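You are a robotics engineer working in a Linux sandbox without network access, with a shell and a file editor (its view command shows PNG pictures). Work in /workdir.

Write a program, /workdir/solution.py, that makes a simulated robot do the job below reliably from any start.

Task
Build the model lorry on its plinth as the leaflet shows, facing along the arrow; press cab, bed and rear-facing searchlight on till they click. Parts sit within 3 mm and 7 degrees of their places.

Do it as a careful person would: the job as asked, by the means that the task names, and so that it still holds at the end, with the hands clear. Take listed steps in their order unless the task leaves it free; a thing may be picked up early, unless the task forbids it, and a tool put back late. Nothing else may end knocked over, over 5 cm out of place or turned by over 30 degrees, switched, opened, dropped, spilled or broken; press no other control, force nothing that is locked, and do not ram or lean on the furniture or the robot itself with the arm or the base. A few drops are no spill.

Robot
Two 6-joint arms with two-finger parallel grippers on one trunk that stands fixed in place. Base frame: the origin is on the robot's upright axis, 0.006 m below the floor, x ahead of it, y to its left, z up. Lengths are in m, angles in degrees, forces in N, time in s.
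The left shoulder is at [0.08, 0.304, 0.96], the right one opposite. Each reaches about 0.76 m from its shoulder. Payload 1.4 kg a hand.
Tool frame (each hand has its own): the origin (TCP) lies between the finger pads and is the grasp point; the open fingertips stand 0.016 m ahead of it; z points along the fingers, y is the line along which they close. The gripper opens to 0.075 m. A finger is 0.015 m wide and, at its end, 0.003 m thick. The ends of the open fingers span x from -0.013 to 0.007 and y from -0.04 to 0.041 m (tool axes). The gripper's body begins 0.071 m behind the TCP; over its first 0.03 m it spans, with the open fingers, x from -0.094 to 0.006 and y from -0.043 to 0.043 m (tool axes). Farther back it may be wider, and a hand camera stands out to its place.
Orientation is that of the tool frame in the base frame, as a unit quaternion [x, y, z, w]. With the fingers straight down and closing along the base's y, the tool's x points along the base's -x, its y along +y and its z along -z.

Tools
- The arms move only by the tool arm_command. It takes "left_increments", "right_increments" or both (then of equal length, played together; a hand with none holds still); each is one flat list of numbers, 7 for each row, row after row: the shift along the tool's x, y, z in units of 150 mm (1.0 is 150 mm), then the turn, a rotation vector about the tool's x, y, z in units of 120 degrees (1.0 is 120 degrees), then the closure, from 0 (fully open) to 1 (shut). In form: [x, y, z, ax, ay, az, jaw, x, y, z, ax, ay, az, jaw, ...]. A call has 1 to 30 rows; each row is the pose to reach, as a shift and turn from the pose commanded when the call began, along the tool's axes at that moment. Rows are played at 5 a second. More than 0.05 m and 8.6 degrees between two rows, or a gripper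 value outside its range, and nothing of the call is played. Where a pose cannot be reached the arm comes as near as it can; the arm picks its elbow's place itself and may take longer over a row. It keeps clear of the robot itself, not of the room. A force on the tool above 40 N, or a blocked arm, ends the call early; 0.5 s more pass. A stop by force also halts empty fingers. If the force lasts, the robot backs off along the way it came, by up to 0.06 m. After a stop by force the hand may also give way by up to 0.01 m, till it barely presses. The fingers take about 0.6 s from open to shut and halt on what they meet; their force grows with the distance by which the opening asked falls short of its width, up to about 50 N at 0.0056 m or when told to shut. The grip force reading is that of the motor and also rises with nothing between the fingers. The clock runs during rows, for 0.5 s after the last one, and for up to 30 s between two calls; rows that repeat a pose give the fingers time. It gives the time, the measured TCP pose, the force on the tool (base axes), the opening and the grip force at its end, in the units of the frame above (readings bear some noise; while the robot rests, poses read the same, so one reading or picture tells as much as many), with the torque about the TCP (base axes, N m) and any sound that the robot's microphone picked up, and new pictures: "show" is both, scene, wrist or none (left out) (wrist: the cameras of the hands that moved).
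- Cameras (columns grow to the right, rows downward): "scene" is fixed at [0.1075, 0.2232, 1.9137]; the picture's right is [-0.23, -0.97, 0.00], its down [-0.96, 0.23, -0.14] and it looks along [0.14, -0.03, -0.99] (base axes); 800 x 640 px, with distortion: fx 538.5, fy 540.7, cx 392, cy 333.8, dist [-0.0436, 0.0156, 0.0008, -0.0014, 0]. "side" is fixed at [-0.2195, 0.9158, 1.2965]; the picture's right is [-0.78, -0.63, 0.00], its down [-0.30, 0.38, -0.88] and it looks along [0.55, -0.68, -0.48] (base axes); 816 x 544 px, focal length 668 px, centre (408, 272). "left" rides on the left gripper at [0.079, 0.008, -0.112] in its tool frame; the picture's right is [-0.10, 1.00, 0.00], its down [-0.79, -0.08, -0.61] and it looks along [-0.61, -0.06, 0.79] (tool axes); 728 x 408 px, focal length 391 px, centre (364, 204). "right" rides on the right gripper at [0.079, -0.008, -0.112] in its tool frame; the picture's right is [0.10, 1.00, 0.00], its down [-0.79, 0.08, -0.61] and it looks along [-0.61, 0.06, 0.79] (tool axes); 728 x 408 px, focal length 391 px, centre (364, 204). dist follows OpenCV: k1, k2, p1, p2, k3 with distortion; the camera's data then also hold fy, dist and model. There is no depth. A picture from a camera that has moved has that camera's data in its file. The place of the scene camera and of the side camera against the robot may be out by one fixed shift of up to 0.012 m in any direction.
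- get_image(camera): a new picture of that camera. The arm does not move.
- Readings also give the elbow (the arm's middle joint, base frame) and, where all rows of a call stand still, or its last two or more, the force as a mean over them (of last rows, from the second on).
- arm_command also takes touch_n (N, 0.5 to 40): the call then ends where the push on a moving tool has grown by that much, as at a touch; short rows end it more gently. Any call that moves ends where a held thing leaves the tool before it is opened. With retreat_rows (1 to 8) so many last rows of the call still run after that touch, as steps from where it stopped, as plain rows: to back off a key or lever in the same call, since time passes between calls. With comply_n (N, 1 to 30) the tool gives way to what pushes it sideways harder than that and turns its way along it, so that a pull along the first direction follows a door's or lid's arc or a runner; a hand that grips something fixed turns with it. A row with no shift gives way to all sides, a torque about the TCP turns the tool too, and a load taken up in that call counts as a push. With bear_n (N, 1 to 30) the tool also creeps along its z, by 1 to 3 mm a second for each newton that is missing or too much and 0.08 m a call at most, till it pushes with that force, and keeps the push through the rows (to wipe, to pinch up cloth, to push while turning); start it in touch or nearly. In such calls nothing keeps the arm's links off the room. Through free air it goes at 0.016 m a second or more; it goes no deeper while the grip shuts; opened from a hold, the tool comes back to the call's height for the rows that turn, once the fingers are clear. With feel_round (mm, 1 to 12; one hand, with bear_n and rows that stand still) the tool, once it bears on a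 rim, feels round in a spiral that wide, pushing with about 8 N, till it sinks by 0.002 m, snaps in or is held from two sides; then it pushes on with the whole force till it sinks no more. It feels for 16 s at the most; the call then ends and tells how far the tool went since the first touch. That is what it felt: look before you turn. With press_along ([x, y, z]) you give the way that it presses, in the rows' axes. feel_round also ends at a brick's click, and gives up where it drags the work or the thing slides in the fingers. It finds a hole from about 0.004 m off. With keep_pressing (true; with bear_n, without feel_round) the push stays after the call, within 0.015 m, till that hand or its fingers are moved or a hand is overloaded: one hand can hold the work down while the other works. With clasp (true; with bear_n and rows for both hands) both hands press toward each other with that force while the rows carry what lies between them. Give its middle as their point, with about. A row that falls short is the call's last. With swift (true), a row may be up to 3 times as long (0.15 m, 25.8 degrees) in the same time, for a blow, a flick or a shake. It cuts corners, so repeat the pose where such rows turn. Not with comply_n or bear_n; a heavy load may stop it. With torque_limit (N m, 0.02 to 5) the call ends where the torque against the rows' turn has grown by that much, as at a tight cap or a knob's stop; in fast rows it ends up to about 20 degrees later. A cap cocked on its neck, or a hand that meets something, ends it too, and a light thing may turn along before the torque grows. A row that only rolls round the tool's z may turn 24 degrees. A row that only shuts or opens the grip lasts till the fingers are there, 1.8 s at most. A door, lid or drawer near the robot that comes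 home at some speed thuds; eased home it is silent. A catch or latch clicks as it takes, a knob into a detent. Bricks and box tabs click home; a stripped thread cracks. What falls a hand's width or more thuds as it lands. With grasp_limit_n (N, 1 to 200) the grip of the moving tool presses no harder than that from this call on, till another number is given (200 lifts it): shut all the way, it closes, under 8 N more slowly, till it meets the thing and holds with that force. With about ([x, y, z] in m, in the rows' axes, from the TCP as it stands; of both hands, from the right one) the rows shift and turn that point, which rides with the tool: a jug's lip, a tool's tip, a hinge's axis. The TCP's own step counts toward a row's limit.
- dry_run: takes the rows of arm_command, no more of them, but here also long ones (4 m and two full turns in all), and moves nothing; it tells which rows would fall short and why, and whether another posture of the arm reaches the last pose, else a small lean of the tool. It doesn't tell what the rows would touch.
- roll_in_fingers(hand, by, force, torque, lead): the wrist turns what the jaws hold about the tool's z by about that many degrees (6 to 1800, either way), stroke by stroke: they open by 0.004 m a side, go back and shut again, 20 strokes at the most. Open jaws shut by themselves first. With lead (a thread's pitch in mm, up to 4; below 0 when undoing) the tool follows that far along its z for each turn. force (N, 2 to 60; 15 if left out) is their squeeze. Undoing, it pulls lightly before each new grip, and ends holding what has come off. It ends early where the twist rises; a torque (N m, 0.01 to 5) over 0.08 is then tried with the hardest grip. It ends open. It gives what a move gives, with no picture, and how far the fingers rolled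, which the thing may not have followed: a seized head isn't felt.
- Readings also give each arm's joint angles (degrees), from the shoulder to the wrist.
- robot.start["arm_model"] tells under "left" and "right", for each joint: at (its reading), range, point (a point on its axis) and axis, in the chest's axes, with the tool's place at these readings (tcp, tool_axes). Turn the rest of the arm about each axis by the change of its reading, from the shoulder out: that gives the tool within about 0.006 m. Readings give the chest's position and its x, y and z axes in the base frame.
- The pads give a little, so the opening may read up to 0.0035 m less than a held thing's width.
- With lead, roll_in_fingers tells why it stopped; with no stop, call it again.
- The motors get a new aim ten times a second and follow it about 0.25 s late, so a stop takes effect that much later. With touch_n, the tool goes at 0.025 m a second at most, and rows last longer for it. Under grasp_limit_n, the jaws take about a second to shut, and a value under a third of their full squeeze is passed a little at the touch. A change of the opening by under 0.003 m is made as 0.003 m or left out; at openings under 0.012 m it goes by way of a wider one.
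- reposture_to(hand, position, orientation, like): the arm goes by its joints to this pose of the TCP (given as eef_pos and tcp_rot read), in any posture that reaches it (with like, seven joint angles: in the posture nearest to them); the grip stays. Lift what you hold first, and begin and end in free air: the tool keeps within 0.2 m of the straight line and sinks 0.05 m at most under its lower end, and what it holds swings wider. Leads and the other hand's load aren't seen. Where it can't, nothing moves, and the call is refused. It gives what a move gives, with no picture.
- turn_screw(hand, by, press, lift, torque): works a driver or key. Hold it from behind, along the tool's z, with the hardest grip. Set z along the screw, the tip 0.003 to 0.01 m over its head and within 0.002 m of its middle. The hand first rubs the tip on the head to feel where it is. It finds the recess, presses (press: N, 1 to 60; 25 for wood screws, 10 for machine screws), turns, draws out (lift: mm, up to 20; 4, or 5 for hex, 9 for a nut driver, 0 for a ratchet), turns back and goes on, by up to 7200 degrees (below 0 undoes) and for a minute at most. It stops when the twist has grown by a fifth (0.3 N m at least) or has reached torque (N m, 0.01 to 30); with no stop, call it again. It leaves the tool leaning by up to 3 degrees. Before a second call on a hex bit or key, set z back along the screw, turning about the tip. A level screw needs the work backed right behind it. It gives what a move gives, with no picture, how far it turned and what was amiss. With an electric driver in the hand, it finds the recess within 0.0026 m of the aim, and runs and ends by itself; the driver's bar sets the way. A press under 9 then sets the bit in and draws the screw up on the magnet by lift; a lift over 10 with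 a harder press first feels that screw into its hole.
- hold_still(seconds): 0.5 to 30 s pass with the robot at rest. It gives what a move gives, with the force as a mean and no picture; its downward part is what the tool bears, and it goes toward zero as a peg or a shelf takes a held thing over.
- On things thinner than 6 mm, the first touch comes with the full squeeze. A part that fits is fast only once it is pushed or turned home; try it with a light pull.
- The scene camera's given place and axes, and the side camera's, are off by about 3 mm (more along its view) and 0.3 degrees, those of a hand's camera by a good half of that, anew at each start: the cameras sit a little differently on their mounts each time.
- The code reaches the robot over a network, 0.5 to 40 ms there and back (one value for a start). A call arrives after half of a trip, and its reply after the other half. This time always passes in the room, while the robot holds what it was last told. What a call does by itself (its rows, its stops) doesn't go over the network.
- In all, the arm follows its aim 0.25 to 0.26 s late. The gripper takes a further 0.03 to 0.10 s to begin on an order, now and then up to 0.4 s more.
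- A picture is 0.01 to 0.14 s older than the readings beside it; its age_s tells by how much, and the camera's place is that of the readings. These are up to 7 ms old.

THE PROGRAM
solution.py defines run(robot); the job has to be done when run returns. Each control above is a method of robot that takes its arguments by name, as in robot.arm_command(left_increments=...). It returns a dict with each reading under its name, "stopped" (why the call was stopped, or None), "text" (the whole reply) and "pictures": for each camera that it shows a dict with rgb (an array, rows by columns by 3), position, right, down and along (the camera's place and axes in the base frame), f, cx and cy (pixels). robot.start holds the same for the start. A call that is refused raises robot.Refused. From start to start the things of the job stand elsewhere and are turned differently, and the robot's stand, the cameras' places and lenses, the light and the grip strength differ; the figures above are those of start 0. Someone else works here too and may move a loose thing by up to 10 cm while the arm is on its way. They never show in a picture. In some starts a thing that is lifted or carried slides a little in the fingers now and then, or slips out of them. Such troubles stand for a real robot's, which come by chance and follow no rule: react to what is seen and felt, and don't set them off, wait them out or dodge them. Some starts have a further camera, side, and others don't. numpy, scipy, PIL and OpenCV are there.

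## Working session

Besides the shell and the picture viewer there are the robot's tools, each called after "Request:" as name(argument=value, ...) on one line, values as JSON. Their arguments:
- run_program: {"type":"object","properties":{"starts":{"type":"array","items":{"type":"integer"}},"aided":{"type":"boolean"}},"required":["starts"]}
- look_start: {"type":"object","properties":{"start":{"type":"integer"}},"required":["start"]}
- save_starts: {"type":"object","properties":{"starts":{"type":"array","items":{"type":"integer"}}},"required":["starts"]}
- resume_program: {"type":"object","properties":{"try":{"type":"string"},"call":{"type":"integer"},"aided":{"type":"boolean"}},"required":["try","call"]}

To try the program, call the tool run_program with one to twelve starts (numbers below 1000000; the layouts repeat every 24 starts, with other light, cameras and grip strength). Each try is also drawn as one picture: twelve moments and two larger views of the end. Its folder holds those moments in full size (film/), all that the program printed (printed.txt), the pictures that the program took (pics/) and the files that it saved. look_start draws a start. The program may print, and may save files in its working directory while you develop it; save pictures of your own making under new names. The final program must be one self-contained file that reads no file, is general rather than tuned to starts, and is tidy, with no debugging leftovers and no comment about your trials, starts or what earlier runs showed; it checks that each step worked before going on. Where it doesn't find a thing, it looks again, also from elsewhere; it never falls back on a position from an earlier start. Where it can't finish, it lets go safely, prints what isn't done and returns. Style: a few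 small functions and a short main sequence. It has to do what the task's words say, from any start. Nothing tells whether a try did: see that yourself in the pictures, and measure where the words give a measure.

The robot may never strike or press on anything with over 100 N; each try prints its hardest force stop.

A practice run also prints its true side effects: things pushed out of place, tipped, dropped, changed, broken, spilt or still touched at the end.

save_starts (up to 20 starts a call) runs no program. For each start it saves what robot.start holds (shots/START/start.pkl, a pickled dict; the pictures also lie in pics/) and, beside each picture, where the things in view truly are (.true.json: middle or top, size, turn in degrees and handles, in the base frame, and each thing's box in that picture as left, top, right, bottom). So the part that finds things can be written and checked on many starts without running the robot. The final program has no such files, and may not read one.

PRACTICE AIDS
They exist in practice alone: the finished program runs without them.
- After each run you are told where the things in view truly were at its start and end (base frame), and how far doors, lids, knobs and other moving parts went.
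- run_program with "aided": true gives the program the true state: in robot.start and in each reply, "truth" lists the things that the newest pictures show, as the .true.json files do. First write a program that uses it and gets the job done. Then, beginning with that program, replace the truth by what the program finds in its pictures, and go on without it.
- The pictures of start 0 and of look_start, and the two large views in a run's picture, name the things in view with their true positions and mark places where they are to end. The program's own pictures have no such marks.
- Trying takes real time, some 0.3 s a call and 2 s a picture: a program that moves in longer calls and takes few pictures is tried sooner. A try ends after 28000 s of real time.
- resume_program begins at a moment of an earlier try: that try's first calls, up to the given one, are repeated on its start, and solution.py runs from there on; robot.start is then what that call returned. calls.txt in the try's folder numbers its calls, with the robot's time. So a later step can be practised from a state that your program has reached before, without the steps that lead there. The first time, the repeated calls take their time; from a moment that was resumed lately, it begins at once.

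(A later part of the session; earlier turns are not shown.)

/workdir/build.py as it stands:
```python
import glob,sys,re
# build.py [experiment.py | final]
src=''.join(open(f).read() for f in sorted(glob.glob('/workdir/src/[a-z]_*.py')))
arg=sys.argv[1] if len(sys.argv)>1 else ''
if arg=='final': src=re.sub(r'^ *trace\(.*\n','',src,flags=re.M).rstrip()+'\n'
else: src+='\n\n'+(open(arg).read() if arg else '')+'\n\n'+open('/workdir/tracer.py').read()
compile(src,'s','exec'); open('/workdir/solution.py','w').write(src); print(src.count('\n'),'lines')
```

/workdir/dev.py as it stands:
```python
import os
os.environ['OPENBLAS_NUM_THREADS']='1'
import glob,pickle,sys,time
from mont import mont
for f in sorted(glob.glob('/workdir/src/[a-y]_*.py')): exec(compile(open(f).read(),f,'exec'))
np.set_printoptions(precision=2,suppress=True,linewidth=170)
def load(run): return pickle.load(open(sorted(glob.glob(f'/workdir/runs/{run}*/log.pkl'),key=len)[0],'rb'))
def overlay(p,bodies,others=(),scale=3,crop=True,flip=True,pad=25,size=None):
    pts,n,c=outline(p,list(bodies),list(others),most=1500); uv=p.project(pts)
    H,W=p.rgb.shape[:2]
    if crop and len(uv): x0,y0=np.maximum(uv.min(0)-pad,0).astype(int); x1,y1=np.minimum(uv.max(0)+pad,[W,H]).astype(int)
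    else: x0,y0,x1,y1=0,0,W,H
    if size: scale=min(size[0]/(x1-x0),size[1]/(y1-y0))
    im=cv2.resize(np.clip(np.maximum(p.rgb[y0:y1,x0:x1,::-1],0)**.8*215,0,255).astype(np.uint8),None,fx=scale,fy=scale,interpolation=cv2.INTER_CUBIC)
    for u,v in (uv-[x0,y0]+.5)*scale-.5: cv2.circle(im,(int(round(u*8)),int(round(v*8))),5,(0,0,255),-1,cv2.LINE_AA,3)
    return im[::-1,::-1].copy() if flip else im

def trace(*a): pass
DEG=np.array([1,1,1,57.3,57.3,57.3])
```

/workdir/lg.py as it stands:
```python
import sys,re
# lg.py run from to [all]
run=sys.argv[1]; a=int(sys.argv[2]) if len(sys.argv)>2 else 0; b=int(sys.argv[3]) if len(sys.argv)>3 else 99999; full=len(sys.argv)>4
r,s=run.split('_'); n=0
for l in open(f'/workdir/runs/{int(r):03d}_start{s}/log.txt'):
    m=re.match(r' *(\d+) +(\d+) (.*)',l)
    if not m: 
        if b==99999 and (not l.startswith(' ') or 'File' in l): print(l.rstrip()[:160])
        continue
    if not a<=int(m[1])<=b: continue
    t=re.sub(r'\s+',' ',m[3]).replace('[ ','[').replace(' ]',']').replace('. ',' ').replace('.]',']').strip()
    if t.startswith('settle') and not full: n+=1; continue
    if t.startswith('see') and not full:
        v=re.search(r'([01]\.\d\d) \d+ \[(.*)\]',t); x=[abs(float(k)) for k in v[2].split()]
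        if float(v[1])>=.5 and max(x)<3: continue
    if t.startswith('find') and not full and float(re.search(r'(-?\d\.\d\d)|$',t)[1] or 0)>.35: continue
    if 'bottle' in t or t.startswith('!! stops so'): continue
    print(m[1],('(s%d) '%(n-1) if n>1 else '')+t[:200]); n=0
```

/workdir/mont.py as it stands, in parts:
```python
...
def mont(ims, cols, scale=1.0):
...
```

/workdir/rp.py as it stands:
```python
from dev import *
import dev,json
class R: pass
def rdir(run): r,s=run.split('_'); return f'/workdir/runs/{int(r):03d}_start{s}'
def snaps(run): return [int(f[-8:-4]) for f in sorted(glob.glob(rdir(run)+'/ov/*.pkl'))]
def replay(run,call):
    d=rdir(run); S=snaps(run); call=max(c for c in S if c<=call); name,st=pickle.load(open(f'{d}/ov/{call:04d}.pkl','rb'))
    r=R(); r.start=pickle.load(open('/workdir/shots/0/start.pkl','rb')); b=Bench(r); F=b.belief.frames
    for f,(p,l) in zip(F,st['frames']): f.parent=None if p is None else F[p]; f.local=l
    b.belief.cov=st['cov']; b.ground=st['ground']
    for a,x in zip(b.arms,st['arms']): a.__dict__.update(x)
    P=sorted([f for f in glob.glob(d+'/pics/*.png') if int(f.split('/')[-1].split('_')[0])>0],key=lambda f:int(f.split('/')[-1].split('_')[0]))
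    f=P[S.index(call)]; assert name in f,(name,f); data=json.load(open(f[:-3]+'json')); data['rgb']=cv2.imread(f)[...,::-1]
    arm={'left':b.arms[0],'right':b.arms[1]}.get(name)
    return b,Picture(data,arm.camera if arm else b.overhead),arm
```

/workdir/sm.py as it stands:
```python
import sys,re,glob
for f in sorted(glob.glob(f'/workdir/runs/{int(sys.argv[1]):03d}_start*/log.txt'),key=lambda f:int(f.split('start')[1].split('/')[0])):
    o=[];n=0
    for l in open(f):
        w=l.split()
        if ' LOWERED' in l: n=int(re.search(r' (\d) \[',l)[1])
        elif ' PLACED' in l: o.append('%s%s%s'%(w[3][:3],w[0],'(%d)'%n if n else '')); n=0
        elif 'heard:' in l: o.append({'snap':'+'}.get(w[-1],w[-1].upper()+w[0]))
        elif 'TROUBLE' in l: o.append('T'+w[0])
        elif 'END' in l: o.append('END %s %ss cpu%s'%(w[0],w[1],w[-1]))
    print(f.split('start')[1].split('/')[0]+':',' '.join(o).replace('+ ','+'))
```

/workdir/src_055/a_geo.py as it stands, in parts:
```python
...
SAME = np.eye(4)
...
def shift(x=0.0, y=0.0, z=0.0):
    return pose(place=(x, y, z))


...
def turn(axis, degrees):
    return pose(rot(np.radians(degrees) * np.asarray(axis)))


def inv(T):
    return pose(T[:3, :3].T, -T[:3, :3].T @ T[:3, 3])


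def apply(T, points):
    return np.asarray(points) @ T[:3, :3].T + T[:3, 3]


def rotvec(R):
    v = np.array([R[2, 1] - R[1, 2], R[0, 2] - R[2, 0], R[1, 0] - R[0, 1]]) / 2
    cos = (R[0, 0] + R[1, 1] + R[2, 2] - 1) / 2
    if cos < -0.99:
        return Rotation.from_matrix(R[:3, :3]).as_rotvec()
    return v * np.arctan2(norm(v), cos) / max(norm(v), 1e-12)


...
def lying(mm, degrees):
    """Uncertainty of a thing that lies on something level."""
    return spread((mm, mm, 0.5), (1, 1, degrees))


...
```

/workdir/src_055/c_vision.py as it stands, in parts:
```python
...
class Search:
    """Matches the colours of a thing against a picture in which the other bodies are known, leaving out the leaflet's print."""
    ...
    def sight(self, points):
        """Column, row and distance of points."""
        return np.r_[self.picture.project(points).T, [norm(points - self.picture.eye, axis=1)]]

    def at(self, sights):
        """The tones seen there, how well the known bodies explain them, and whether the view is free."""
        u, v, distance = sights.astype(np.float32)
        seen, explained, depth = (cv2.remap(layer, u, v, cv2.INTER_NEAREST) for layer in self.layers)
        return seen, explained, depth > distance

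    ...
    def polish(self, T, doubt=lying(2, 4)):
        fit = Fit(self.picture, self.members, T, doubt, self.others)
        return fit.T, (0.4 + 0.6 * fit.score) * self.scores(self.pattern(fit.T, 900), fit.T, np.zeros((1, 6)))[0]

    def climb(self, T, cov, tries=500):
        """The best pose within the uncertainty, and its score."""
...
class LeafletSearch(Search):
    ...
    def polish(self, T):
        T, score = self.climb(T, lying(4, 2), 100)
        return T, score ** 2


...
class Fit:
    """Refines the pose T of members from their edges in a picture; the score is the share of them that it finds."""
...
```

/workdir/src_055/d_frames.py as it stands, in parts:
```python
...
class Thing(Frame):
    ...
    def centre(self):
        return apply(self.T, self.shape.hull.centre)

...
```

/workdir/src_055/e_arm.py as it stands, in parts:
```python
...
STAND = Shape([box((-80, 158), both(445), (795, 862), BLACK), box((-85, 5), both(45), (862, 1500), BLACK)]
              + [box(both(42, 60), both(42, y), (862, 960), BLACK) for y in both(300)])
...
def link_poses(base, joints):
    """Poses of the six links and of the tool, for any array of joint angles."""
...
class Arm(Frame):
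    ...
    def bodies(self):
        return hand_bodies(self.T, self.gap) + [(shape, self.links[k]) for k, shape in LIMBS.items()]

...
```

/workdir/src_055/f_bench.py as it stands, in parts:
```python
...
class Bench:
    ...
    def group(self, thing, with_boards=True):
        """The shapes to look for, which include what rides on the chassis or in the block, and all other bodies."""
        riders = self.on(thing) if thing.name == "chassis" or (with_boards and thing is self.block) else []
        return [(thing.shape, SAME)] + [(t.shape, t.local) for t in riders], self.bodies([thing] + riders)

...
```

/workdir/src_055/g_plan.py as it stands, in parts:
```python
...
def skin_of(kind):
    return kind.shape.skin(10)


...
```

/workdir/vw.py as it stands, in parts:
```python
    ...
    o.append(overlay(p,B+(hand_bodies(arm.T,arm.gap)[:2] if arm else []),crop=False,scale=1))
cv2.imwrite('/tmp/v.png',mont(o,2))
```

```bash
cd /workdir; python3 sm.py 55; grep -n "chassis" runs/055_start5012/log.txt | head -14 | cut -c1-150; grep -n "PLAN searchl" runs/055_start5017/log.txt
```

```text
5011: axl84 axl137 axl191 cha255 bon310 rad375 +cab444 T465 +bed530 spa578 sid650 sid708 tai760 sea820 +sea844 END 865 1567s cpu92
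5012: axl112 axl155 axl200 T281 T362 T449 T501 T503 T505 T507 T509 T511 T513 T515 T517 T519 END 528 1915s cpu669
5013: axl87 axl133 axl185 cha245 bon307 rad362 +cab458 +bed524 spa582 sid652 sid703 tai750 +sea800 END 822 1497s cpu89
5014: axl85 axl129 axl180 cha265 bon320 rad406 +cab467 +bed527 spa596 sid671 sid733 tai784 +sea878 END 894 1553s cpu97
5015: axl94 axl141 axl192 cha241 bon284 rad342 +cab404 +bed468 spa518 sid583 sid646 tai700 +sea764 END 783 1422s cpu85
5016: axl99 axl138 axl187 cha239 bon316 rad357 +cab408 +bed472 spa524 sid613 sid664 tai712 +sea763 END 818 1660s cpu170
5017: axl99 axl166 axl213 cha264 bon314 rad386 +cab477 +bed550 spa599 sid669 sid723 tai774 sea833 T851 T934 T952 T964 T984 T996 T1010 T1021 T1031 T1042 POP1051 END 1054 2269s cpu271
5018: axl91 axl142 axl190 cha248 bon295 rad383 +cab472 +bed535 spa598 sid663 sid721 tai766 +sea822 END 847 1504s cpu94
5019: axl90 axl140 axl188 cha278 bon328 rad424 +cab508 +bed568 spa625 sid727 sid741 T741 sid756 sid806 sid863 tai917 +sea981 END 1041 1956s cpu243
5020: axl96 axl145 axl192 T217 cha307 bon357 rad418 +cab504 +bed557 spa608 sid672 sid723 tai770 +sea819 END 830 1554s cpu95
5021: axl102 axl159 axl212 T236 T258 cha321 bon377 rad433 +cab503 T524 +bed581 spa629 sid702 sid762 tai812 +sea867 END 877 1512s cpu106
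5022: axl87 axl131 axl184 cha234 bon286 rad375 +cab441 +bed520 spa575 T587 sid679 sid734 tai780 +sea883 END 941 1791s cpu195
7:   5   27   find s chassis 0.10 0.10 0.09 [ 489.5 -331.1  765.1] [ 0. -0.  1.]
8:   5   30   find s chassis 0.07 0.06 0.06 [  85.3 -550.4  764.7] [0. 0. 1.]
41:  38  186   find s chassis 0.04 0.04 0.04 [242.9 244.5 766.4] [-0. -0.  1.]
44:  47  199   find s chassis 0.04 0.04 0.04 [253.1 248.3 765.7] [ 0. -0.  1.]
47:  54  213   find s chassis 0.04 0.04 0.03 [245.8 241.8 765.9] [ 0. -0.  1.]
50:  61  227   find s chassis 0.04 0.04 0.04 [239.4 245.4 766.1] [0. 0. 1.]
112: 117  343   find s chassis 0.04 0.03 0.03 [244.4 240.2 765.8] [-0.  0.  1.]
155: 160  408   find s chassis 0.05 0.04 0.04 [ 441.9 -124.8  765.9] [0. 0. 1.]
201: 204  478   find s chassis 0.10 0.07 0.04 [ 414.5 -112.7  766.3] [-0.  0.  1.]
202: 208  536   find l chassis 0.09 0.08 0.08 [383.8 -48.7 848.5] [-0.6 -0.8  0. ]
203: 210  598   find l chassis 0.08 0.08 0.07 [409.5 -52.2 848.8] [-0.6  0.8  0.1]
204: 212  660   find l chassis 0.22 0.15 0.12 [152.2  51.4 800.6] [-0.4 -0.4 -0.8]
205: 217  678   find r chassis 0.08 0.07 0.07 [ 441.5 -109.7  749.2] [-0.  0. -1.]
206: 222  685   find l chassis  [0. 0. 0.] [0. 0. 1.]
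767: 786 1405 PLAN searchlight 9.4 [('r', 42, 45)]
```

```bash
cd /workdir && python3 lg.py 55_5017 786 935 | cut -c1-140 | head -110; echo ======; python3 lg.py 55_5011 444 470 | cut -c1-200; python3 lg.py 55_5011 800 845 | cut -c1-140
```

```text
786 find r searchlight 0.34 0.13 0.08 [423.9 -425.6 750.2] [-1 0 0.1]
786 PLAN searchlight 9.4 [('r', 42, 45)]
796 (s4) gripped 41.1 42 [-1.4 0.1 -1.7 -0.1 -0.2 -0]
811 (s3) hover [0.1 -0.8 11.3 0.3 0.4 0.3]
812 sunk [-0.2 0.1 7.2 0.8 0.6 0.3]
813 shaken [1.8 1 6.5 1.2 -0.1 0.4]
814 bore [1.1 0.4 5 -0.2 -0.6 0]
815 bore [1.1 -0.3 3.6 0 -0.4 -0]
817 see l searchlight 0.47 263 [0.1 -0.4 0.2 -0.1 0 -0]
817 LOWERED searchlight 0 [0.6 0.1 3.8 0 -0.3 -0.1]
818 pressed 8.29 [0.1 -0.1 -0.1 -0 -0 0] [1.0, -0.2, 7.7]
819 pressed 12.57 [-0.4 -0.2 -2.2 -0 0 0] [-0.5, -0.1, 11.5]
820 pressed 16.86 [-0.9 -0.2 -3.6 -0 0.2 0.1] [-1.8, -0.2, 15.6]
821 pressed 21.14 [-2.5 -0.9 -5.1 -0.1 0.4 0.1] [0.8, -1.0, 21.3]
822 pressed 25.43 [-3.1 -1.2 -7.6 -0.2 0.8 0.1] [0.2, 0.3, 24.4]
823 pressed 29.71 [-3.4 -1.5 -9.4 -0.4 1 0.1] [0.1, -0.9, 29.7]
827 UNCLICKED [0.5 0.3 0.2 0.1 -0.3 -0.1]
833 PLACED searchlight [[True, True], [True, True]] lorry [1.8 1.5 0.8] [0.1 0.1 0.1 0 0 -0.1]
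843 (s4) gripped 41.0 42 [-0.3 -0 -0.7 -0.3 -0.4 -0.2]
845 pressed 8.29 [-0.1 -0.1 0 0 0 0] [3.2, 1.7, 9.8]
846 pressed 12.57 [-0 -0.1 0.3 0 -0 0] [1.6, 1.3, 12.7]
847 pressed 16.86 [-0.1 -0.2 -0 -0 -0 0] [0.3, 0.6, 16.3]
848 pressed 21.14 [-0 -0.3 0 -0 -0.1 0] [-0.4, 0.0, 21.4]
849 pressed 25.43 [-1.5 -1.5 -1.4 -0.2 0.2 0] [-0.4, 0.3, 24.0]
850 pressed 29.71 [-2.2 -2.2 -4.1 -0.5 0.5 0] [3.0, 2.8, 30.0]
851 pressed 34.0 [-2.7 -2.3 -5.9 -0.6 0.6 0] [2.2, 1.6, 32.6]
851 TROUBLE the searchlight does not click and has to come off again
882 (s19) hover [3.9 8.4 59.1 1.2 -1.3 0.9]
886 sunk [1.9 8.3 58.7 2.4 6.5 0.9]
887 shaken [1.3 8.2 58.9 2.4 7.8 0.9]
888 LOWERED searchlight 0 [1.3 8.3 58.6 2.4 6.6 0.9]
909 (s19) hover [3.3 6.7 58.5 0.5 -1.4 0.7]
913 sunk [2.3 6.3 58 2 6 0.6]
914 shaken [2.3 6.5 58.3 2.2 6.9 0.6]
915 LOWERED searchlight 1 [2.3 6.5 58.2 2.2 6.3 0.5]
925 see l chassis 0.02 494 [0.1 -0 0 -0 -0 -0]
925 see l bonnet 0.01 367 [0.1 0 0 0 0 -0]
925 REVIEWED bonnet [0 -0 0 -0 0 -0]
925 see l chassis 0.02 438 [0.1 -0 0 -0 -0 -0]
925 see l radiator 0.01 137 [-0 0.1 -0 -0 0 0]
925 REVIEWED radiator [0 -0 0 -0 -0 -0]
925 see l bed 0.03 528 [-0.1 -0.1 -0 -0 0 -0]
925 see l spare wheel 0.03 155 [-0.1 -0.1 -0 -0 0 -0]
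925 REVIEWED spare wheel [-0 0.7 0.5 -0.7 0.8 1.1]
925 see l bed 0.03 528 [-0.1 -0.1 -0 -0 0 -0]
925 see l side board 0.03 137 [0.1 0 0.1 -0 -0 0]
925 REVIEWED side board [-0.6 -0.1 0.4 0.1 -0.1 -0]
925 see l bed 0.03 528 [-0.1 -0.1 -0 -0 0 -0]
925 see l side board 0.02 138 [0.1 0 0 -0 -0 0]
925 REVIEWED side board [-1.3 0.3 -0 0 0.1 -0.2]
925 see l bed 0.03 528 [-0.1 -0.1 -0 -0 0 -0]
925 see l tail board 0.04 49 [-0 0.1 -0.1 0 0 0]
928 gone slotted block -0.17
928 find s slotted block 0.09 0.08 0.08 [410.6 -414.3 739.2] [-0 0 1]
931 see l bonnet 0.00 334 [0.1 0 -0 0 0.1 0]
934 see l bonnet 0.00 291 [0 -0 0 -0 0.1 0]
934 TROUBLE the bonnet is not where it was
======
444 PLACED cab [[True, True], [True, True]] lorry [-1.4 1.9 0.2] [0.2 -0 0.1 0 -0 -0]
455 PLAN bed 3.7 [('r', 24, 7)]
465 (s4) !! stopped in row 1 (right hand): the force on the tool passed its limit at 40 N (the readings are from after the stop); the commanded pose is now the measured one
465 TROUBLE the right arm was stopped: stopped in row 1 (right hand): the force on the tool passed its limit at 40 N (the readings are from after the stop); the commanded pose is now the measured one
800 bore [0.8 -0.6 5.4 -1 -0.5 0.3]
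801 bore [1.3 -0.7 4.3 0.3 -0.7 0]
802 see r searchlight 0.48 559 [0 0.1 0 0.1 -0 0]
803 see l searchlight 0.38 268 [0.2 0.1 0.7 0 0 -0]
803 HELD searchlight 0.25 0.24 [0.9 -0.2 -1.3 -0.1 -2.5 -0.4]
803 LOWERED searchlight 0 [-0.4 -0.1 4.4 0.3 -0.8 -0.1]
804 pressed 6.04 [0 -0 -0 -0.1 0 -0] [0.7, -0.1, 6.9]
805 pressed 8.09 [0.2 0.1 0.5 0 -0 -0] [-1.7, 1.1, 9.1]
806 pressed 10.13 [0.2 0.2 0.3 0.1 -0 -0] [-1.2, 0.2, 9.1]
807 pressed 12.18 [0.3 0.2 0.4 0.1 -0 -0] [-0.1, 0.0, 12.0]
808 pressed 14.22 [-0.1 0.1 -0.5 0 -0.1 -0] [-0.4, -0.3, 13.2]
809 pressed 16.26 [-0.3 0.2 -1.1 0.1 -0.1 -0] [0.5, 0.6, 15.6]
810 pressed 18.31 [-0.5 0.2 -1.7 0.1 -0.2 -0] [1.4, 0.5, 17.9]
813 see r searchlight 0.45 558 [0 0 0 0.1 -0 0]
814 see l searchlight 0.41 251 [0.1 0.1 0.1 -0 0 -0]
814 HELD searchlight 0.26 0.25 [0 0.4 -0.6 -0.4 -1.2 0]
814 UNCLICKED [-0.5 0.1 3.3 0.1 -1 -0.1]
820 PLACED searchlight [[True, True], [True, True]] lorry [-0.3 1.1 -0] [-0.6 -0.1 3.6 -0.1 -0.4 -0.2]
833 (s4) gripped 40.9 42 [-0.6 -0 1.1 0.3 -0.2 -0]
835 pressed 8.29 [0.1 0.1 -0.1 0 -0 0] [3.2, 0.6, 10.2]
836 pressed 12.57 [0.1 0.3 0.1 0.1 -0 0] [0.3, -0.7, 11.3]
837 pressed 16.86 [0.1 0.3 -0.2 0.1 -0 0] [-1.6, -0.5, 17.1]
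838 !! heard: snap
838 pressed 21.14 [0.1 0.3 -3.9 0.1 0.1 0] [-0.5, 0.4, 18.7]
844 PLACED searchlight [[True, True]] lorry [0.3 1.4 0] [0.4 0.1 -0.3 -0.1 0 0]
```

```bash
cd /workdir && cat > /tmp/y.py <<'EOF'
from rp import *
o=[]
print(snaps('55_5012')[:4])
for c in snaps('55_5012')[:2]:
    b,p,arm=replay('55_5012',c)
    o.append(overlay(p,[x for a in b.arms for x in a.bodies()],crop=False,scale=1,flip=False))
cv2.imwrite('/tmp/v.png',mont(o,2))
EOF
python3 - < /tmp/y.py; grep "find . chassis\|TROUBLE" runs/055_start5012/log.txt | sed -n '9,70p' | awk '{print $1,$4,$6}' | tr '\n' ';'
```

```text
[1, 5, 8, 10]
204 s 0.10;208 l 0.09;210 l 0.08;212 l 0.22;217 r 0.08;222 l [0.;224 l [0.;229 r 0.12;233 l 0.15;236 r [0.;239 l [0.;243 r 0.05;247 l [0.;251 r 0.05;256 l 0.21;260 r 0.02;263 l [0.;266 r 0.08;269 l [0.;272 r 0.03;275 l [0.;279 r 0.03;281 r 0.04;281 the is;289 s 0.09;293 l 0.09;295 l 0.10;297 l 0.22;301 r 0.06;305 l 0.03;307 l 0.03;311 r 0.09;316 l 0.21;320 r 0.04;323 l [0.;326 r 0.04;329 l [0.;333 r 0.05;337 l 0.18;340 r 0.02;343 l [0.;346 r 0.02;349 l 0.04;352 r [0.;356 l [0.;360 r 0.06;362 r 0.05;362 the is;371 s 0.10;375 l 0.12;377 l 0.10;379 l 0.21;383 r 0.06;386 l 0.01;388 l 0.03;392 r 0.13;397 l 0.21;401 r [0.;404 l [0.;408 r 0.03;412 l [0.;416 r 0.04;
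```

View /tmp/v.png

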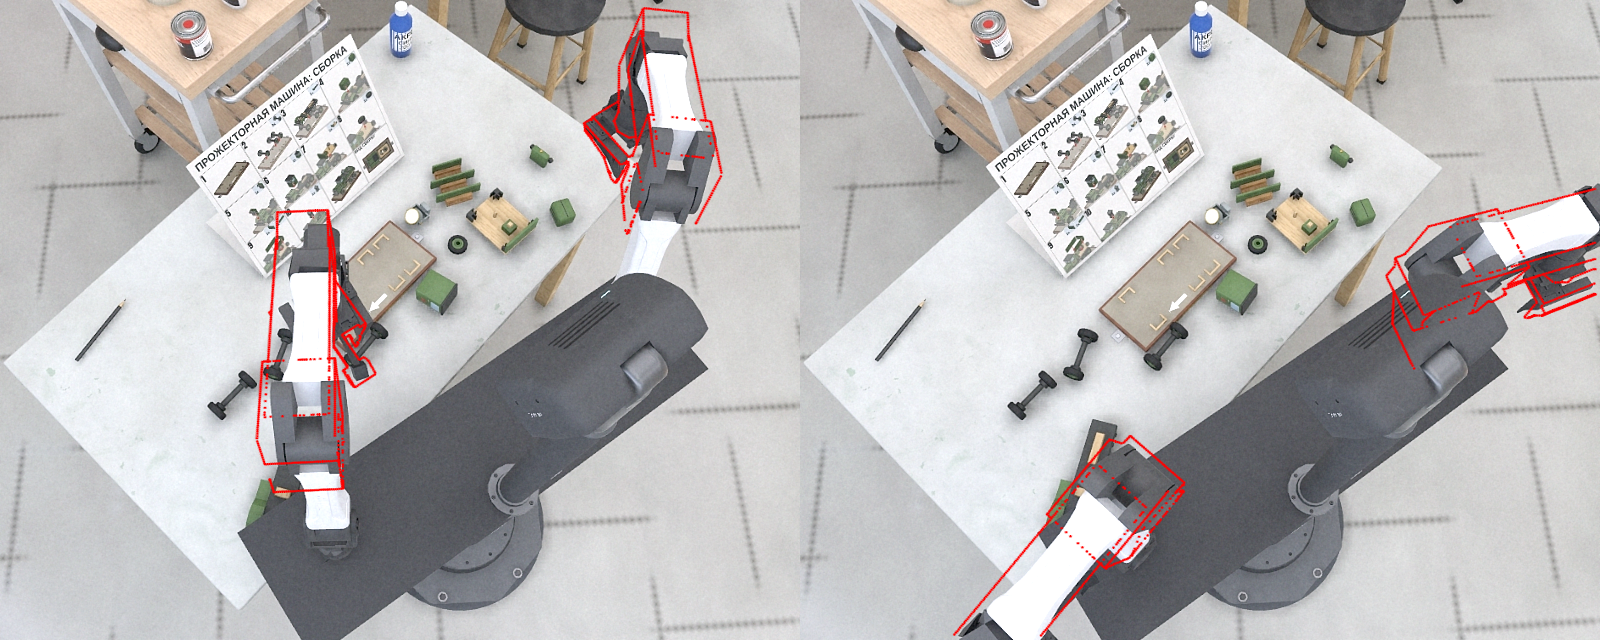

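```bash
cd /workdir && awk '$4!="dry_run"{n++; if(n>=817&&n<=821) print n, $0}' runs/055_start5017/calls.txt; head -3 runs/055_start5017/calls.txt; python3 - <<'EOF'
import glob,re
import numpy as np
D={}
for f in sorted(glob.glob('/workdir/runs/05[15]_*/log.txt')):
    last={}; force=None
    for l in open(f):
        m=re.search(r'LOWERED (cab|bed|searchlight) \d \[(.*)\]',l)
        if m: last[m[1]]=float(m[2].split()[2]); force=None
        m=re.search(r'pressed ([\d.]+)',l)
        if m: force=float(m[1])
        m=re.search(r'PLACED (cab|bed|searchlight) .*\[([^\[]*)\]$',l)
        if m: D.setdefault(m[1],[]).append((last[m[1]],float(m[2].split()[2]),force and round(force)))
for k,v in D.items(): print(k,v)
EOF
```

```text
817 1366 1514.1 s get_image
818 1368 1515.6 s arm_command
819 1370 1517.0 s arm_command
820 1372 1518.4 s arm_command
821 1374 1519.7 s arm_command
1 0.3 s get_image
2 0.4 s dry_run
3 4.7 s arm_command
cab [(1.6, 0.5, 15), (1.2, 0.0, 18), (1.3, 0.1, 16), (1.3, 0.1, 10), (1.1, 0.1, 18), (1.3, -0.1, 20), (1.5, 0.2, 12), (1.0, 0.0, 18), (1.0, -0.1, 14), (1.1, -0.0, 19), (1.4, 0.0, 21), (1.5, 0.0, 21), (1.3, 0.0, 17)]
bed [(1.0, -0.4, 21), (1.0, -0.6, 17), (-0.6, -0.4, None), (0.7, -0.4, 21), (0.7, -0.6, 21), (0.4, -0.4, 13), (1.5, -0.8, 17), (0.3, -0.5, 17), (0.6, -0.4, 17), (0.5, -0.8, 10), (0.7, -0.7, 17), (0.7, -1.0, 13), (0.4, -1.0, 17)]
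searchlight [(4.2, 0.5, 15), (4.4, 0.6, 14), (4.4, 3.6, 18), (4.4, -0.3, 21), (4.2, 0.5, 13), (4.4, 0.5, 15), (4.9, 0.3, 18), (5.6, 0.5, 22), (3.8, 0.1, 30), (5.1, 0.1, 15), (3.3, 0.2, 13), (4.3, 0.3, 17), (4.9, -0.1, 18), (6.0, 0.2, 21)]
```

```bash
cd /workdir && cat > solution.py <<'EOF'
import time
def run(robot):
    def show(r): print([l for l in r["text"].split("\n") if not l.startswith(("left", "chest", "right_elb", "right_j", "right_t", "right j", "right_f", "right_g"))], [(t["name"], t.get("middle")) for t in r.get("truth", []) if "search" in t["name"]])
    show(robot.start)
    time.sleep(0.05)
    show(robot.dry_run(right_increments=[0, 0, 0, 0, 0, 0, 1]))
    show(robot.get_image(camera="left"))
    time.sleep(1)
    show(robot.dry_run(right_increments=[0, 0, 0, 0, 0, 0, 1]))
    show(robot.get_image(camera="left"))
    show(robot.hold_still(seconds=0.5))
EOF
```

```text
(no output)
```

Request:
resume_program(try="055_start5017", call=1370, aided=true)

```text
start 5017: the program ran to its end; ended at 1519 s after 5 calls; force stops 0; side effects: lorry light is still touched; picture: runs/056_start5017/film.png
truly, at the start (base frame, m): wheel axle middle [0.405, 0.188, 0.758], turned -84.0 degrees; wheel axle middle [0.484, 0.314, 0.758], turned 82.0 degrees; wheel axle middle [0.494, 0.439, 0.758], turned -153.0 degrees; lorry chassis middle [0.24, 0.326, 0.755], turned -75.0 degrees; model radiator middle [0.216, -0.036, 0.757], turned 108.0 degrees; lorry bonnet middle [0.32, -0.06, 0.755], turned -103.0 degrees; spare wheel middle [0.512, 0.053, 0.744], turned 174.0 degrees; side board middle [0.517, -0.289, 0.759], turned -89.0 degrees; side board middle [0.553, -0.289, 0.759], turned -89.0 degrees; tail board middle [0.589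, -0.288, 0.759], turned -89.0 degrees; lorry cab middle [0.39, -0.296, 0.761], turned -6.0 degrees; lorry bed middle [0.258, -0.234, 0.762], turned 69.0 degrees; searchlight middle [0.417, -0.396, 0.755], turned -76.0 degrees; slotted block middle [0.553, -0.289, 0.746], turned -89.0 degrees; leaflet middle [0.705, -0.041, 0.87], turned -84.0 degrees
truly, at the end (base frame, m): wheel axle middle [0.405, 0.065, 0.772], turned -86.0 degrees; wheel axle middle [0.417, -0.099, 0.772], turned 94.0 degrees; wheel axle middle [0.414, -0.05, 0.773], turned -86.0 degrees; lorry chassis middle [0.41, -0.006, 0.784], turned -86.0 degrees; model radiator middle [0.402, 0.096, 0.812], turned -86.0 degrees; lorry bonnet middle [0.404, 0.063, 0.81], turned -86.0 degrees; spare wheel middle [0.416, -0.09, 0.816], turned 168.0 degrees; side board middle [0.455, -0.066, 0.823], turned -85.0 degrees; side board middle [0.374, -0.072, 0.823], turned -85.0 degrees; tail board middle [0.419, -0.125, 0.823], turned 5.0 degrees; lorry cab middle [0.408, 0.017, 0.826], turned -85.0 degrees; lorry bed middle [0.415, -0.071, 0.818], turned -85.0 degrees; searchlight middle [0.413, -0.05, 0.856], turned -85.0 degrees; leaflet middle [0.705, -0.041, 0.87], turned -84.0 degrees; slotted block middle [0.554, -0.289, 0.746], turned -89.0 degrees
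['time: 1517.0', 'right_eef_pos: [0.4127, -0.0534, 0.8533]', 'right_wrist_force: [-0.4, 0.0, 10.1]'] [('searchlight', None)]
['every row is in reach'] [('searchlight', None)]
['taken'] [('searchlight', None)]
['every row is in reach'] [('searchlight', None)]
['taken'] [('searchlight', None)]
['time: 1519.3', 'right_eef_pos: [0.4126, -0.0534, 0.8529]', 'right_wrist_force: [-0.8, 0.8, 10.2]', 'right_mean force: [-0.24, -0.04, 10.74]'] [('searchlight', None)]
```

```bash
cd /workdir && python3 build.py && cat > /tmp/y.py <<'EOF'
from rp import *
o=[]
for c in (212,229,233,256):
    b,p,arm=replay('55_5012',c); t=b['chassis']
    T=shift(208,320,b.table.T[2,3])@turn(Z,-49+180)@shift(*-t.shape.hull.centre[:2])@t.kind.rests[0]
    s=Search(p,*b.group(t)); T1,sc=s.climb(T,lying(6,4),200); T2,sc2=s.polish(T1)
    print(c,sc,sc2,T2[:3,3],Fit(p,s.members,T2,lying(2,2),s.others).score, s.at(s.sight(apply(T2,skin_of(t.kind))))[2].mean())
    o.append(overlay(p,[(t.shape,T2),(STAND,SAME)],crop=False,scale=1))
cv2.imwrite('/tmp/v.png',mont(o,2))
EOF
python3 - < /tmp/y.py; python3 lg.py 55_5012 450 505 | cut -c1-140 | tail -8;  python3 lg.py 55_5011 455 466 all | cut -c1-140
```

```text
2371 lines
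212 0.002484165 0.0 [215.41 307.37 765.54] 0.0 0.0
229 0.0073028505 0.00057779904 [220.07 304.6  765.36] 0.0 0.0
233 0.3153202 0.2668747054138056 [210.23 317.65 765.26] 0.8094459758375119 0.5972222222222222
256 0.26782906 0.2053045990448358 [210.03 319.54 765.15] 0.6949000172198109 0.5996656378600823
488 find l chassis 0.31 0.17 0.13 [209.8 316.3 765.8] [-0 -0 1]
490 find l chassis 0.27 0.11 0.06 [209 317.1 766] [-0 0 1]
490 find l chassis 0.27 0.16 0.12 [208.9 317.1 765.7] [-0 -0 1]
490 PLAN chassis 17.3 [('l', 50, 15), ('l', 50, 15)]
499 (s3) gripped 49.6 50 [0.7 -0.3 -0.1 -0.1 0.4 -0.1]
501 TROUBLE no clear way for the left arm
503 TROUBLE no clear way for the left arm
505 TROUBLE no clear way for the left arm
455 find r bed 0.52 0.19 0.14 [364.4 -412.7 745.1] [0 -0 1]
455 see r bed 0.69 827 [0.4 -0.2 -0.6 -0.1 -0.1 0]
455 PLAN bed 3.7 [('r', 24, 7)]
458 see r bed 0.76 760 [-0.2 0.8 -0.2 -0.2 0 0.1]
458 settle [0.2 -0.6 0.4 0.2 0.1 -0.2]
459 see r bed 0.76 760 [-0 0.1 -0.1 -0.1 -0 0]
460 settle [0.2 -1.3 1.2 0.2 0.1 0.1]
461 settle [0.3 0.1 1.1 -0.1 0.1 -0.1]
462 settle [-0.1 -0.7 -0.4 0.1 -0 -0]
463 see r bed 0.70 713 [-0.2 0.2 0.2 0 -0.1 -0.1]
463 settle [-0.1 -0.6 -0.5 0.1 -0 0]
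465 !! stopped in row 1 (right hand): the force on the tool passed its limit at 40 N (the readings are from after the stop); the commanded p
465 TROUBLE the right arm was stopped: stopped in row 1 (right hand): the force on the tool passed its limit at 40 N (the readings are from 
```

View /tmp/v.png

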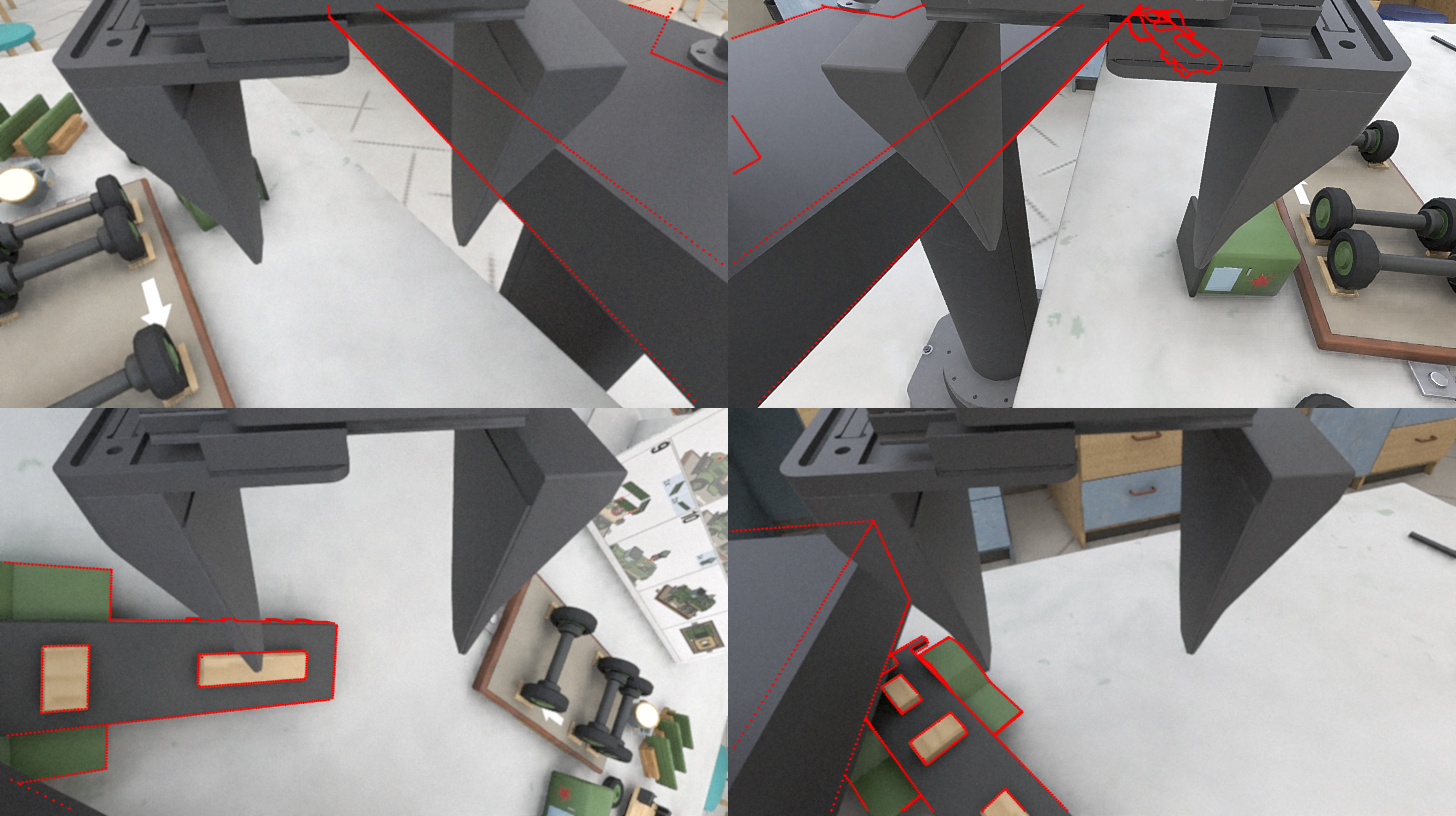

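```bash
cd /workdir && python3 lg.py 55_5017 1042 1060 all | cut -c1-140 | tail; cat > /tmp/y.py <<'EOF'
from rp import *
M=[m for m in pickle.load(open(rdir('55_5017')+'/data.pkl','rb')) if isinstance(m[0],int) and 819<=m[0]<=824]
base=np.array([60,-300,960.]); T=[link_poses(base,m[3])[-1] for m in M]
steps=[np.r_[S[:3,3]/150,np.degrees(rotvec(S))/120].round(6).tolist() for S in (inv(a)@b for a,b in zip(T,T[1:]))]
open('solution.py','w').write('''import numpy as np
def run(robot):
    def show(r): print([l for l in r["text"].split("\\n") if not l.startswith(("left", "chest", "right_elb", "right_j", "right_t", "right j", "right_f", "right_g"))], [{k:v for k,v in t.items() if k not in ("box","size","name")} for t in r.get("truth", []) if "search" in t["name"]])
    for s in %r:
        show(robot.arm_command(right_increments=np.ravel([np.r_[np.array(s)*k,1] for k in (0,.33,.67,1)]).tolist(), show="wrist"))
'''%steps)
EOF
python3 - < /tmp/y.py
```

```text
1042 see r bonnet 0.14 305 [-0.6 -1.6 0.1 -0.2 0.1 0.1]
1042 TROUBLE the bonnet is not where it was
1051 !! heard: pop
1054 END cpu 271
```

Request:
resume_program(try="055_start5017", call=1370, aided=true)

```text
start 5017: the program crashed; ended at 1522 s after 5 calls; force stops 0; side effects: lorry light is still touched; picture: runs/057_start5017/film.png
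truly, at the start (base frame, m): wheel axle middle [0.405, 0.188, 0.758], turned -84.0 degrees; wheel axle middle [0.484, 0.314, 0.758], turned 82.0 degrees; wheel axle middle [0.494, 0.439, 0.758], turned -153.0 degrees; lorry chassis middle [0.24, 0.326, 0.755], turned -75.0 degrees; model radiator middle [0.216, -0.036, 0.757], turned 108.0 degrees; lorry bonnet middle [0.32, -0.06, 0.755], turned -103.0 degrees; spare wheel middle [0.512, 0.053, 0.744], turned 174.0 degrees; side board middle [0.517, -0.289, 0.759], turned -89.0 degrees; side board middle [0.553, -0.289, 0.759], turned -89.0 degrees; tail board middle [0.589, -0.288, 0.759], turned -89.0 degrees; lorry cab middle [0.39, -0.296, 0.761], turned -6.0 degrees; lorry bed middle [0.258, -0.234, 0.762], turned 69.0 degrees; searchlight middle [0.417, -0.396, 0.755], turned -76.0 degrees; slotted block middle [0.553, -0.289, 0.746], turned -89.0 degrees; leaflet middle [0.705, -0.041, 0.87], turned -84.0 degrees
truly, at the end (base frame, m): wheel axle middle [0.405, 0.065, 0.772], turned -86.0 degrees; wheel axle middle [0.417, -0.098, 0.772], turned 94.0 degrees; wheel axle middle [0.414, -0.05, 0.773], turned -86.0 degrees; lorry chassis middle [0.41, -0.006, 0.784], turned -86.0 degrees; model radiator middle [0.402, 0.096, 0.814], turned -86.0 degrees; lorry bonnet middle [0.404, 0.063, 0.811], turned -86.0 degrees; spare wheel middle [0.416, -0.09, 0.816], turned 168.0 degrees; side board middle [0.455, -0.066, 0.823], turned -85.0 degrees; side board middle [0.374, -0.072, 0.823], turned -85.0 degrees; tail board middle [0.419, -0.126, 0.822], turned 5.0 degrees; lorry cab middle [0.408, 0.017, 0.826], turned -85.0 degrees; lorry bed middle [0.415, -0.072, 0.818], turned -85.0 degrees; searchlight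 middle [0.413, -0.051, 0.855], turned -86.0 degrees; leaflet middle [0.705, -0.041, 0.87], turned -84.0 degrees; slotted block middle [0.554, -0.289, 0.746], turned -89.0 degrees
['time: 1518.3', 'right_eef_pos: [0.4114, -0.0539, 0.8511]', 'right_wrist_force: [-1.7, 0.3, 16.5]', 'heard: snap'] [{'centre': [0.413, -0.05, 0.855], 'yaw': -85.0, 'tilt': 1, 'foot_top_z': [0.825, 0.885]}]
['time: 1519.7', 'right_eef_pos: [0.4097, -0.055, 0.8492]', 'right_wrist_force: [-0.1, 0.1, 22.0]'] [{'centre': [0.413, -0.05, 0.855], 'yaw': -85.0, 'tilt': 1, 'foot_top_z': [0.825, 0.885]}]
['time: 1521.0', 'right_eef_pos: [0.4084, -0.0563, 0.8459]', 'right_wrist_force: [0.7, 0.3, 25.0]'] [{'centre': [0.413, -0.05, 0.855], 'yaw': -85.0, 'tilt': 1, 'foot_top_z': [0.825, 0.885]}]
['time: 1522.4', 'right_eef_pos: [0.4081, -0.0577, 0.8435]', 'right_wrist_force: [0.1, 0.8, 28.6]'] [{'centre': [0.413, -0.051, 0.855], 'yaw': -86.0, 'tilt': 1, 'foot_top_z': [0.825, 0.884]}]
Traceback (most recent call last):
  File "solution.py", line 5, in run
    show(robot.arm_command(right_increments=np.ravel([np.r_[np.array(s)*k,1] for k in (0,.33,.67,1)]).tolist(), show="wrist"))
         ~~~~~~~~~~~~~~~~~^^^^^^^^^^^^^^^^^^^^^^^^^^^^^^^^^^^^^^^^^^^^^^^^^^^^^^^^^^^^^^^^^^^^^^^^^^^^^^^^^^^^^^^^^^^^^^^^^^^
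Refused: row 2 steps farther than a row can; nothing moved
```

```bash
cd /workdir && ls && wc -l src/*.py && diff -rq src src_055; cat ed.py; cat build.py
```

```text
all4.sh
an1.py
an10.py
an11.py
an12.py
an13.py
an2.py
an3.py
an4.py
an5.py
an6.py
an7.py
an8.py
an9.py
avg.py
ba.py
ba2.py
base0.py
bm.py
bm1.pkl
bm2.pkl
build.py
cal0.py
cal1.py
cal2.py
cal3.py
cal4.py
cal5.py
cal6.py
cal7.py
crop.py
db.pkl
dev.py
dims.json
dims2.json
ed.py
ex1.py
ex2.py
ex3.py
ex4.py
ex5.py
ex6.py
exp_drop.py
fing.py
fp.py
held.py
hv.py
ins.py
jd.py
k0.py
k1.py
lay.py
lf.py
lf2.py
lg.py
lv.py
mkbench.py
mkdb.py
mont.py
newfit.py
o1
o2
obs1.pkl
obs2.pkl
obs_14_0.pkl
obs_14_1.pkl
obs_14_14.pkl
obs_14_19.pkl
obs_14_2.pkl
obs_14_5.pkl
obs_14_8.pkl
obs_14_9.pkl
off.py
ortho.py
ov.py
pics
plot.py
pm.py
pm2.py
rp.py
runs
shots
show.py
sm.py
solution.py
src
src_055
stand.py
start0
sync.py
t1.py
t10.py
t11.py
t12.py
t13.py
t14.py
t15.py
t16.py
t17.py
t18.py
t19.py
t2.py
t20.py
t21.py
t3.py
t4.py
t4b.py
t4c.py
t5.py
t6.py
t7.py
t8.py
t9.py
tracer.py
unused.py
variants.txt
views.py
vw.py
w4.py
x1.py
x2.py
x3.py
zv.py
   209 src/a_geo.py
   173 src/b_parts.py
   312 src/c_vision.py
   105 src/d_frames.py
   332 src/e_arm.py
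   121 src/f_bench.py
   357 src/g_plan.py
   204 src/h_look.py
   494 src/i_work.py
    11 src/z_main.py
  2318 total
def sub(f,*pairs):
    f='/workdir/src/'+f if not f.startswith('/') else f
    import glob; f=glob.glob(f+'*')[0]; s=open(f).read()
    for a,b in zip(pairs[::2],pairs[1::2]):
        if isinstance(a,tuple):
            i=s.index(a[0]); j=s.index(a[1],i+1) if a[1] else len(s); s=s[:i]+b+s[j:]
        else:
            assert a in s,a; s=s.replace(a,b)
    open(f,'w').write(s)
import glob,sys,re
# build.py [experiment.py | final]
src=''.join(open(f).read() for f in sorted(glob.glob('/workdir/src/[a-z]_*.py')))
arg=sys.argv[1] if len(sys.argv)>1 else ''
if arg=='final': src=re.sub(r'^ *trace\(.*\n','',src,flags=re.M).rstrip()+'\n'
else: src+='\n\n'+(open(arg).read() if arg else '')+'\n\n'+open('/workdir/tracer.py').read()
compile(src,'s','exec'); open('/workdir/solution.py','w').write(src); print(src.count('\n'),'lines')
```

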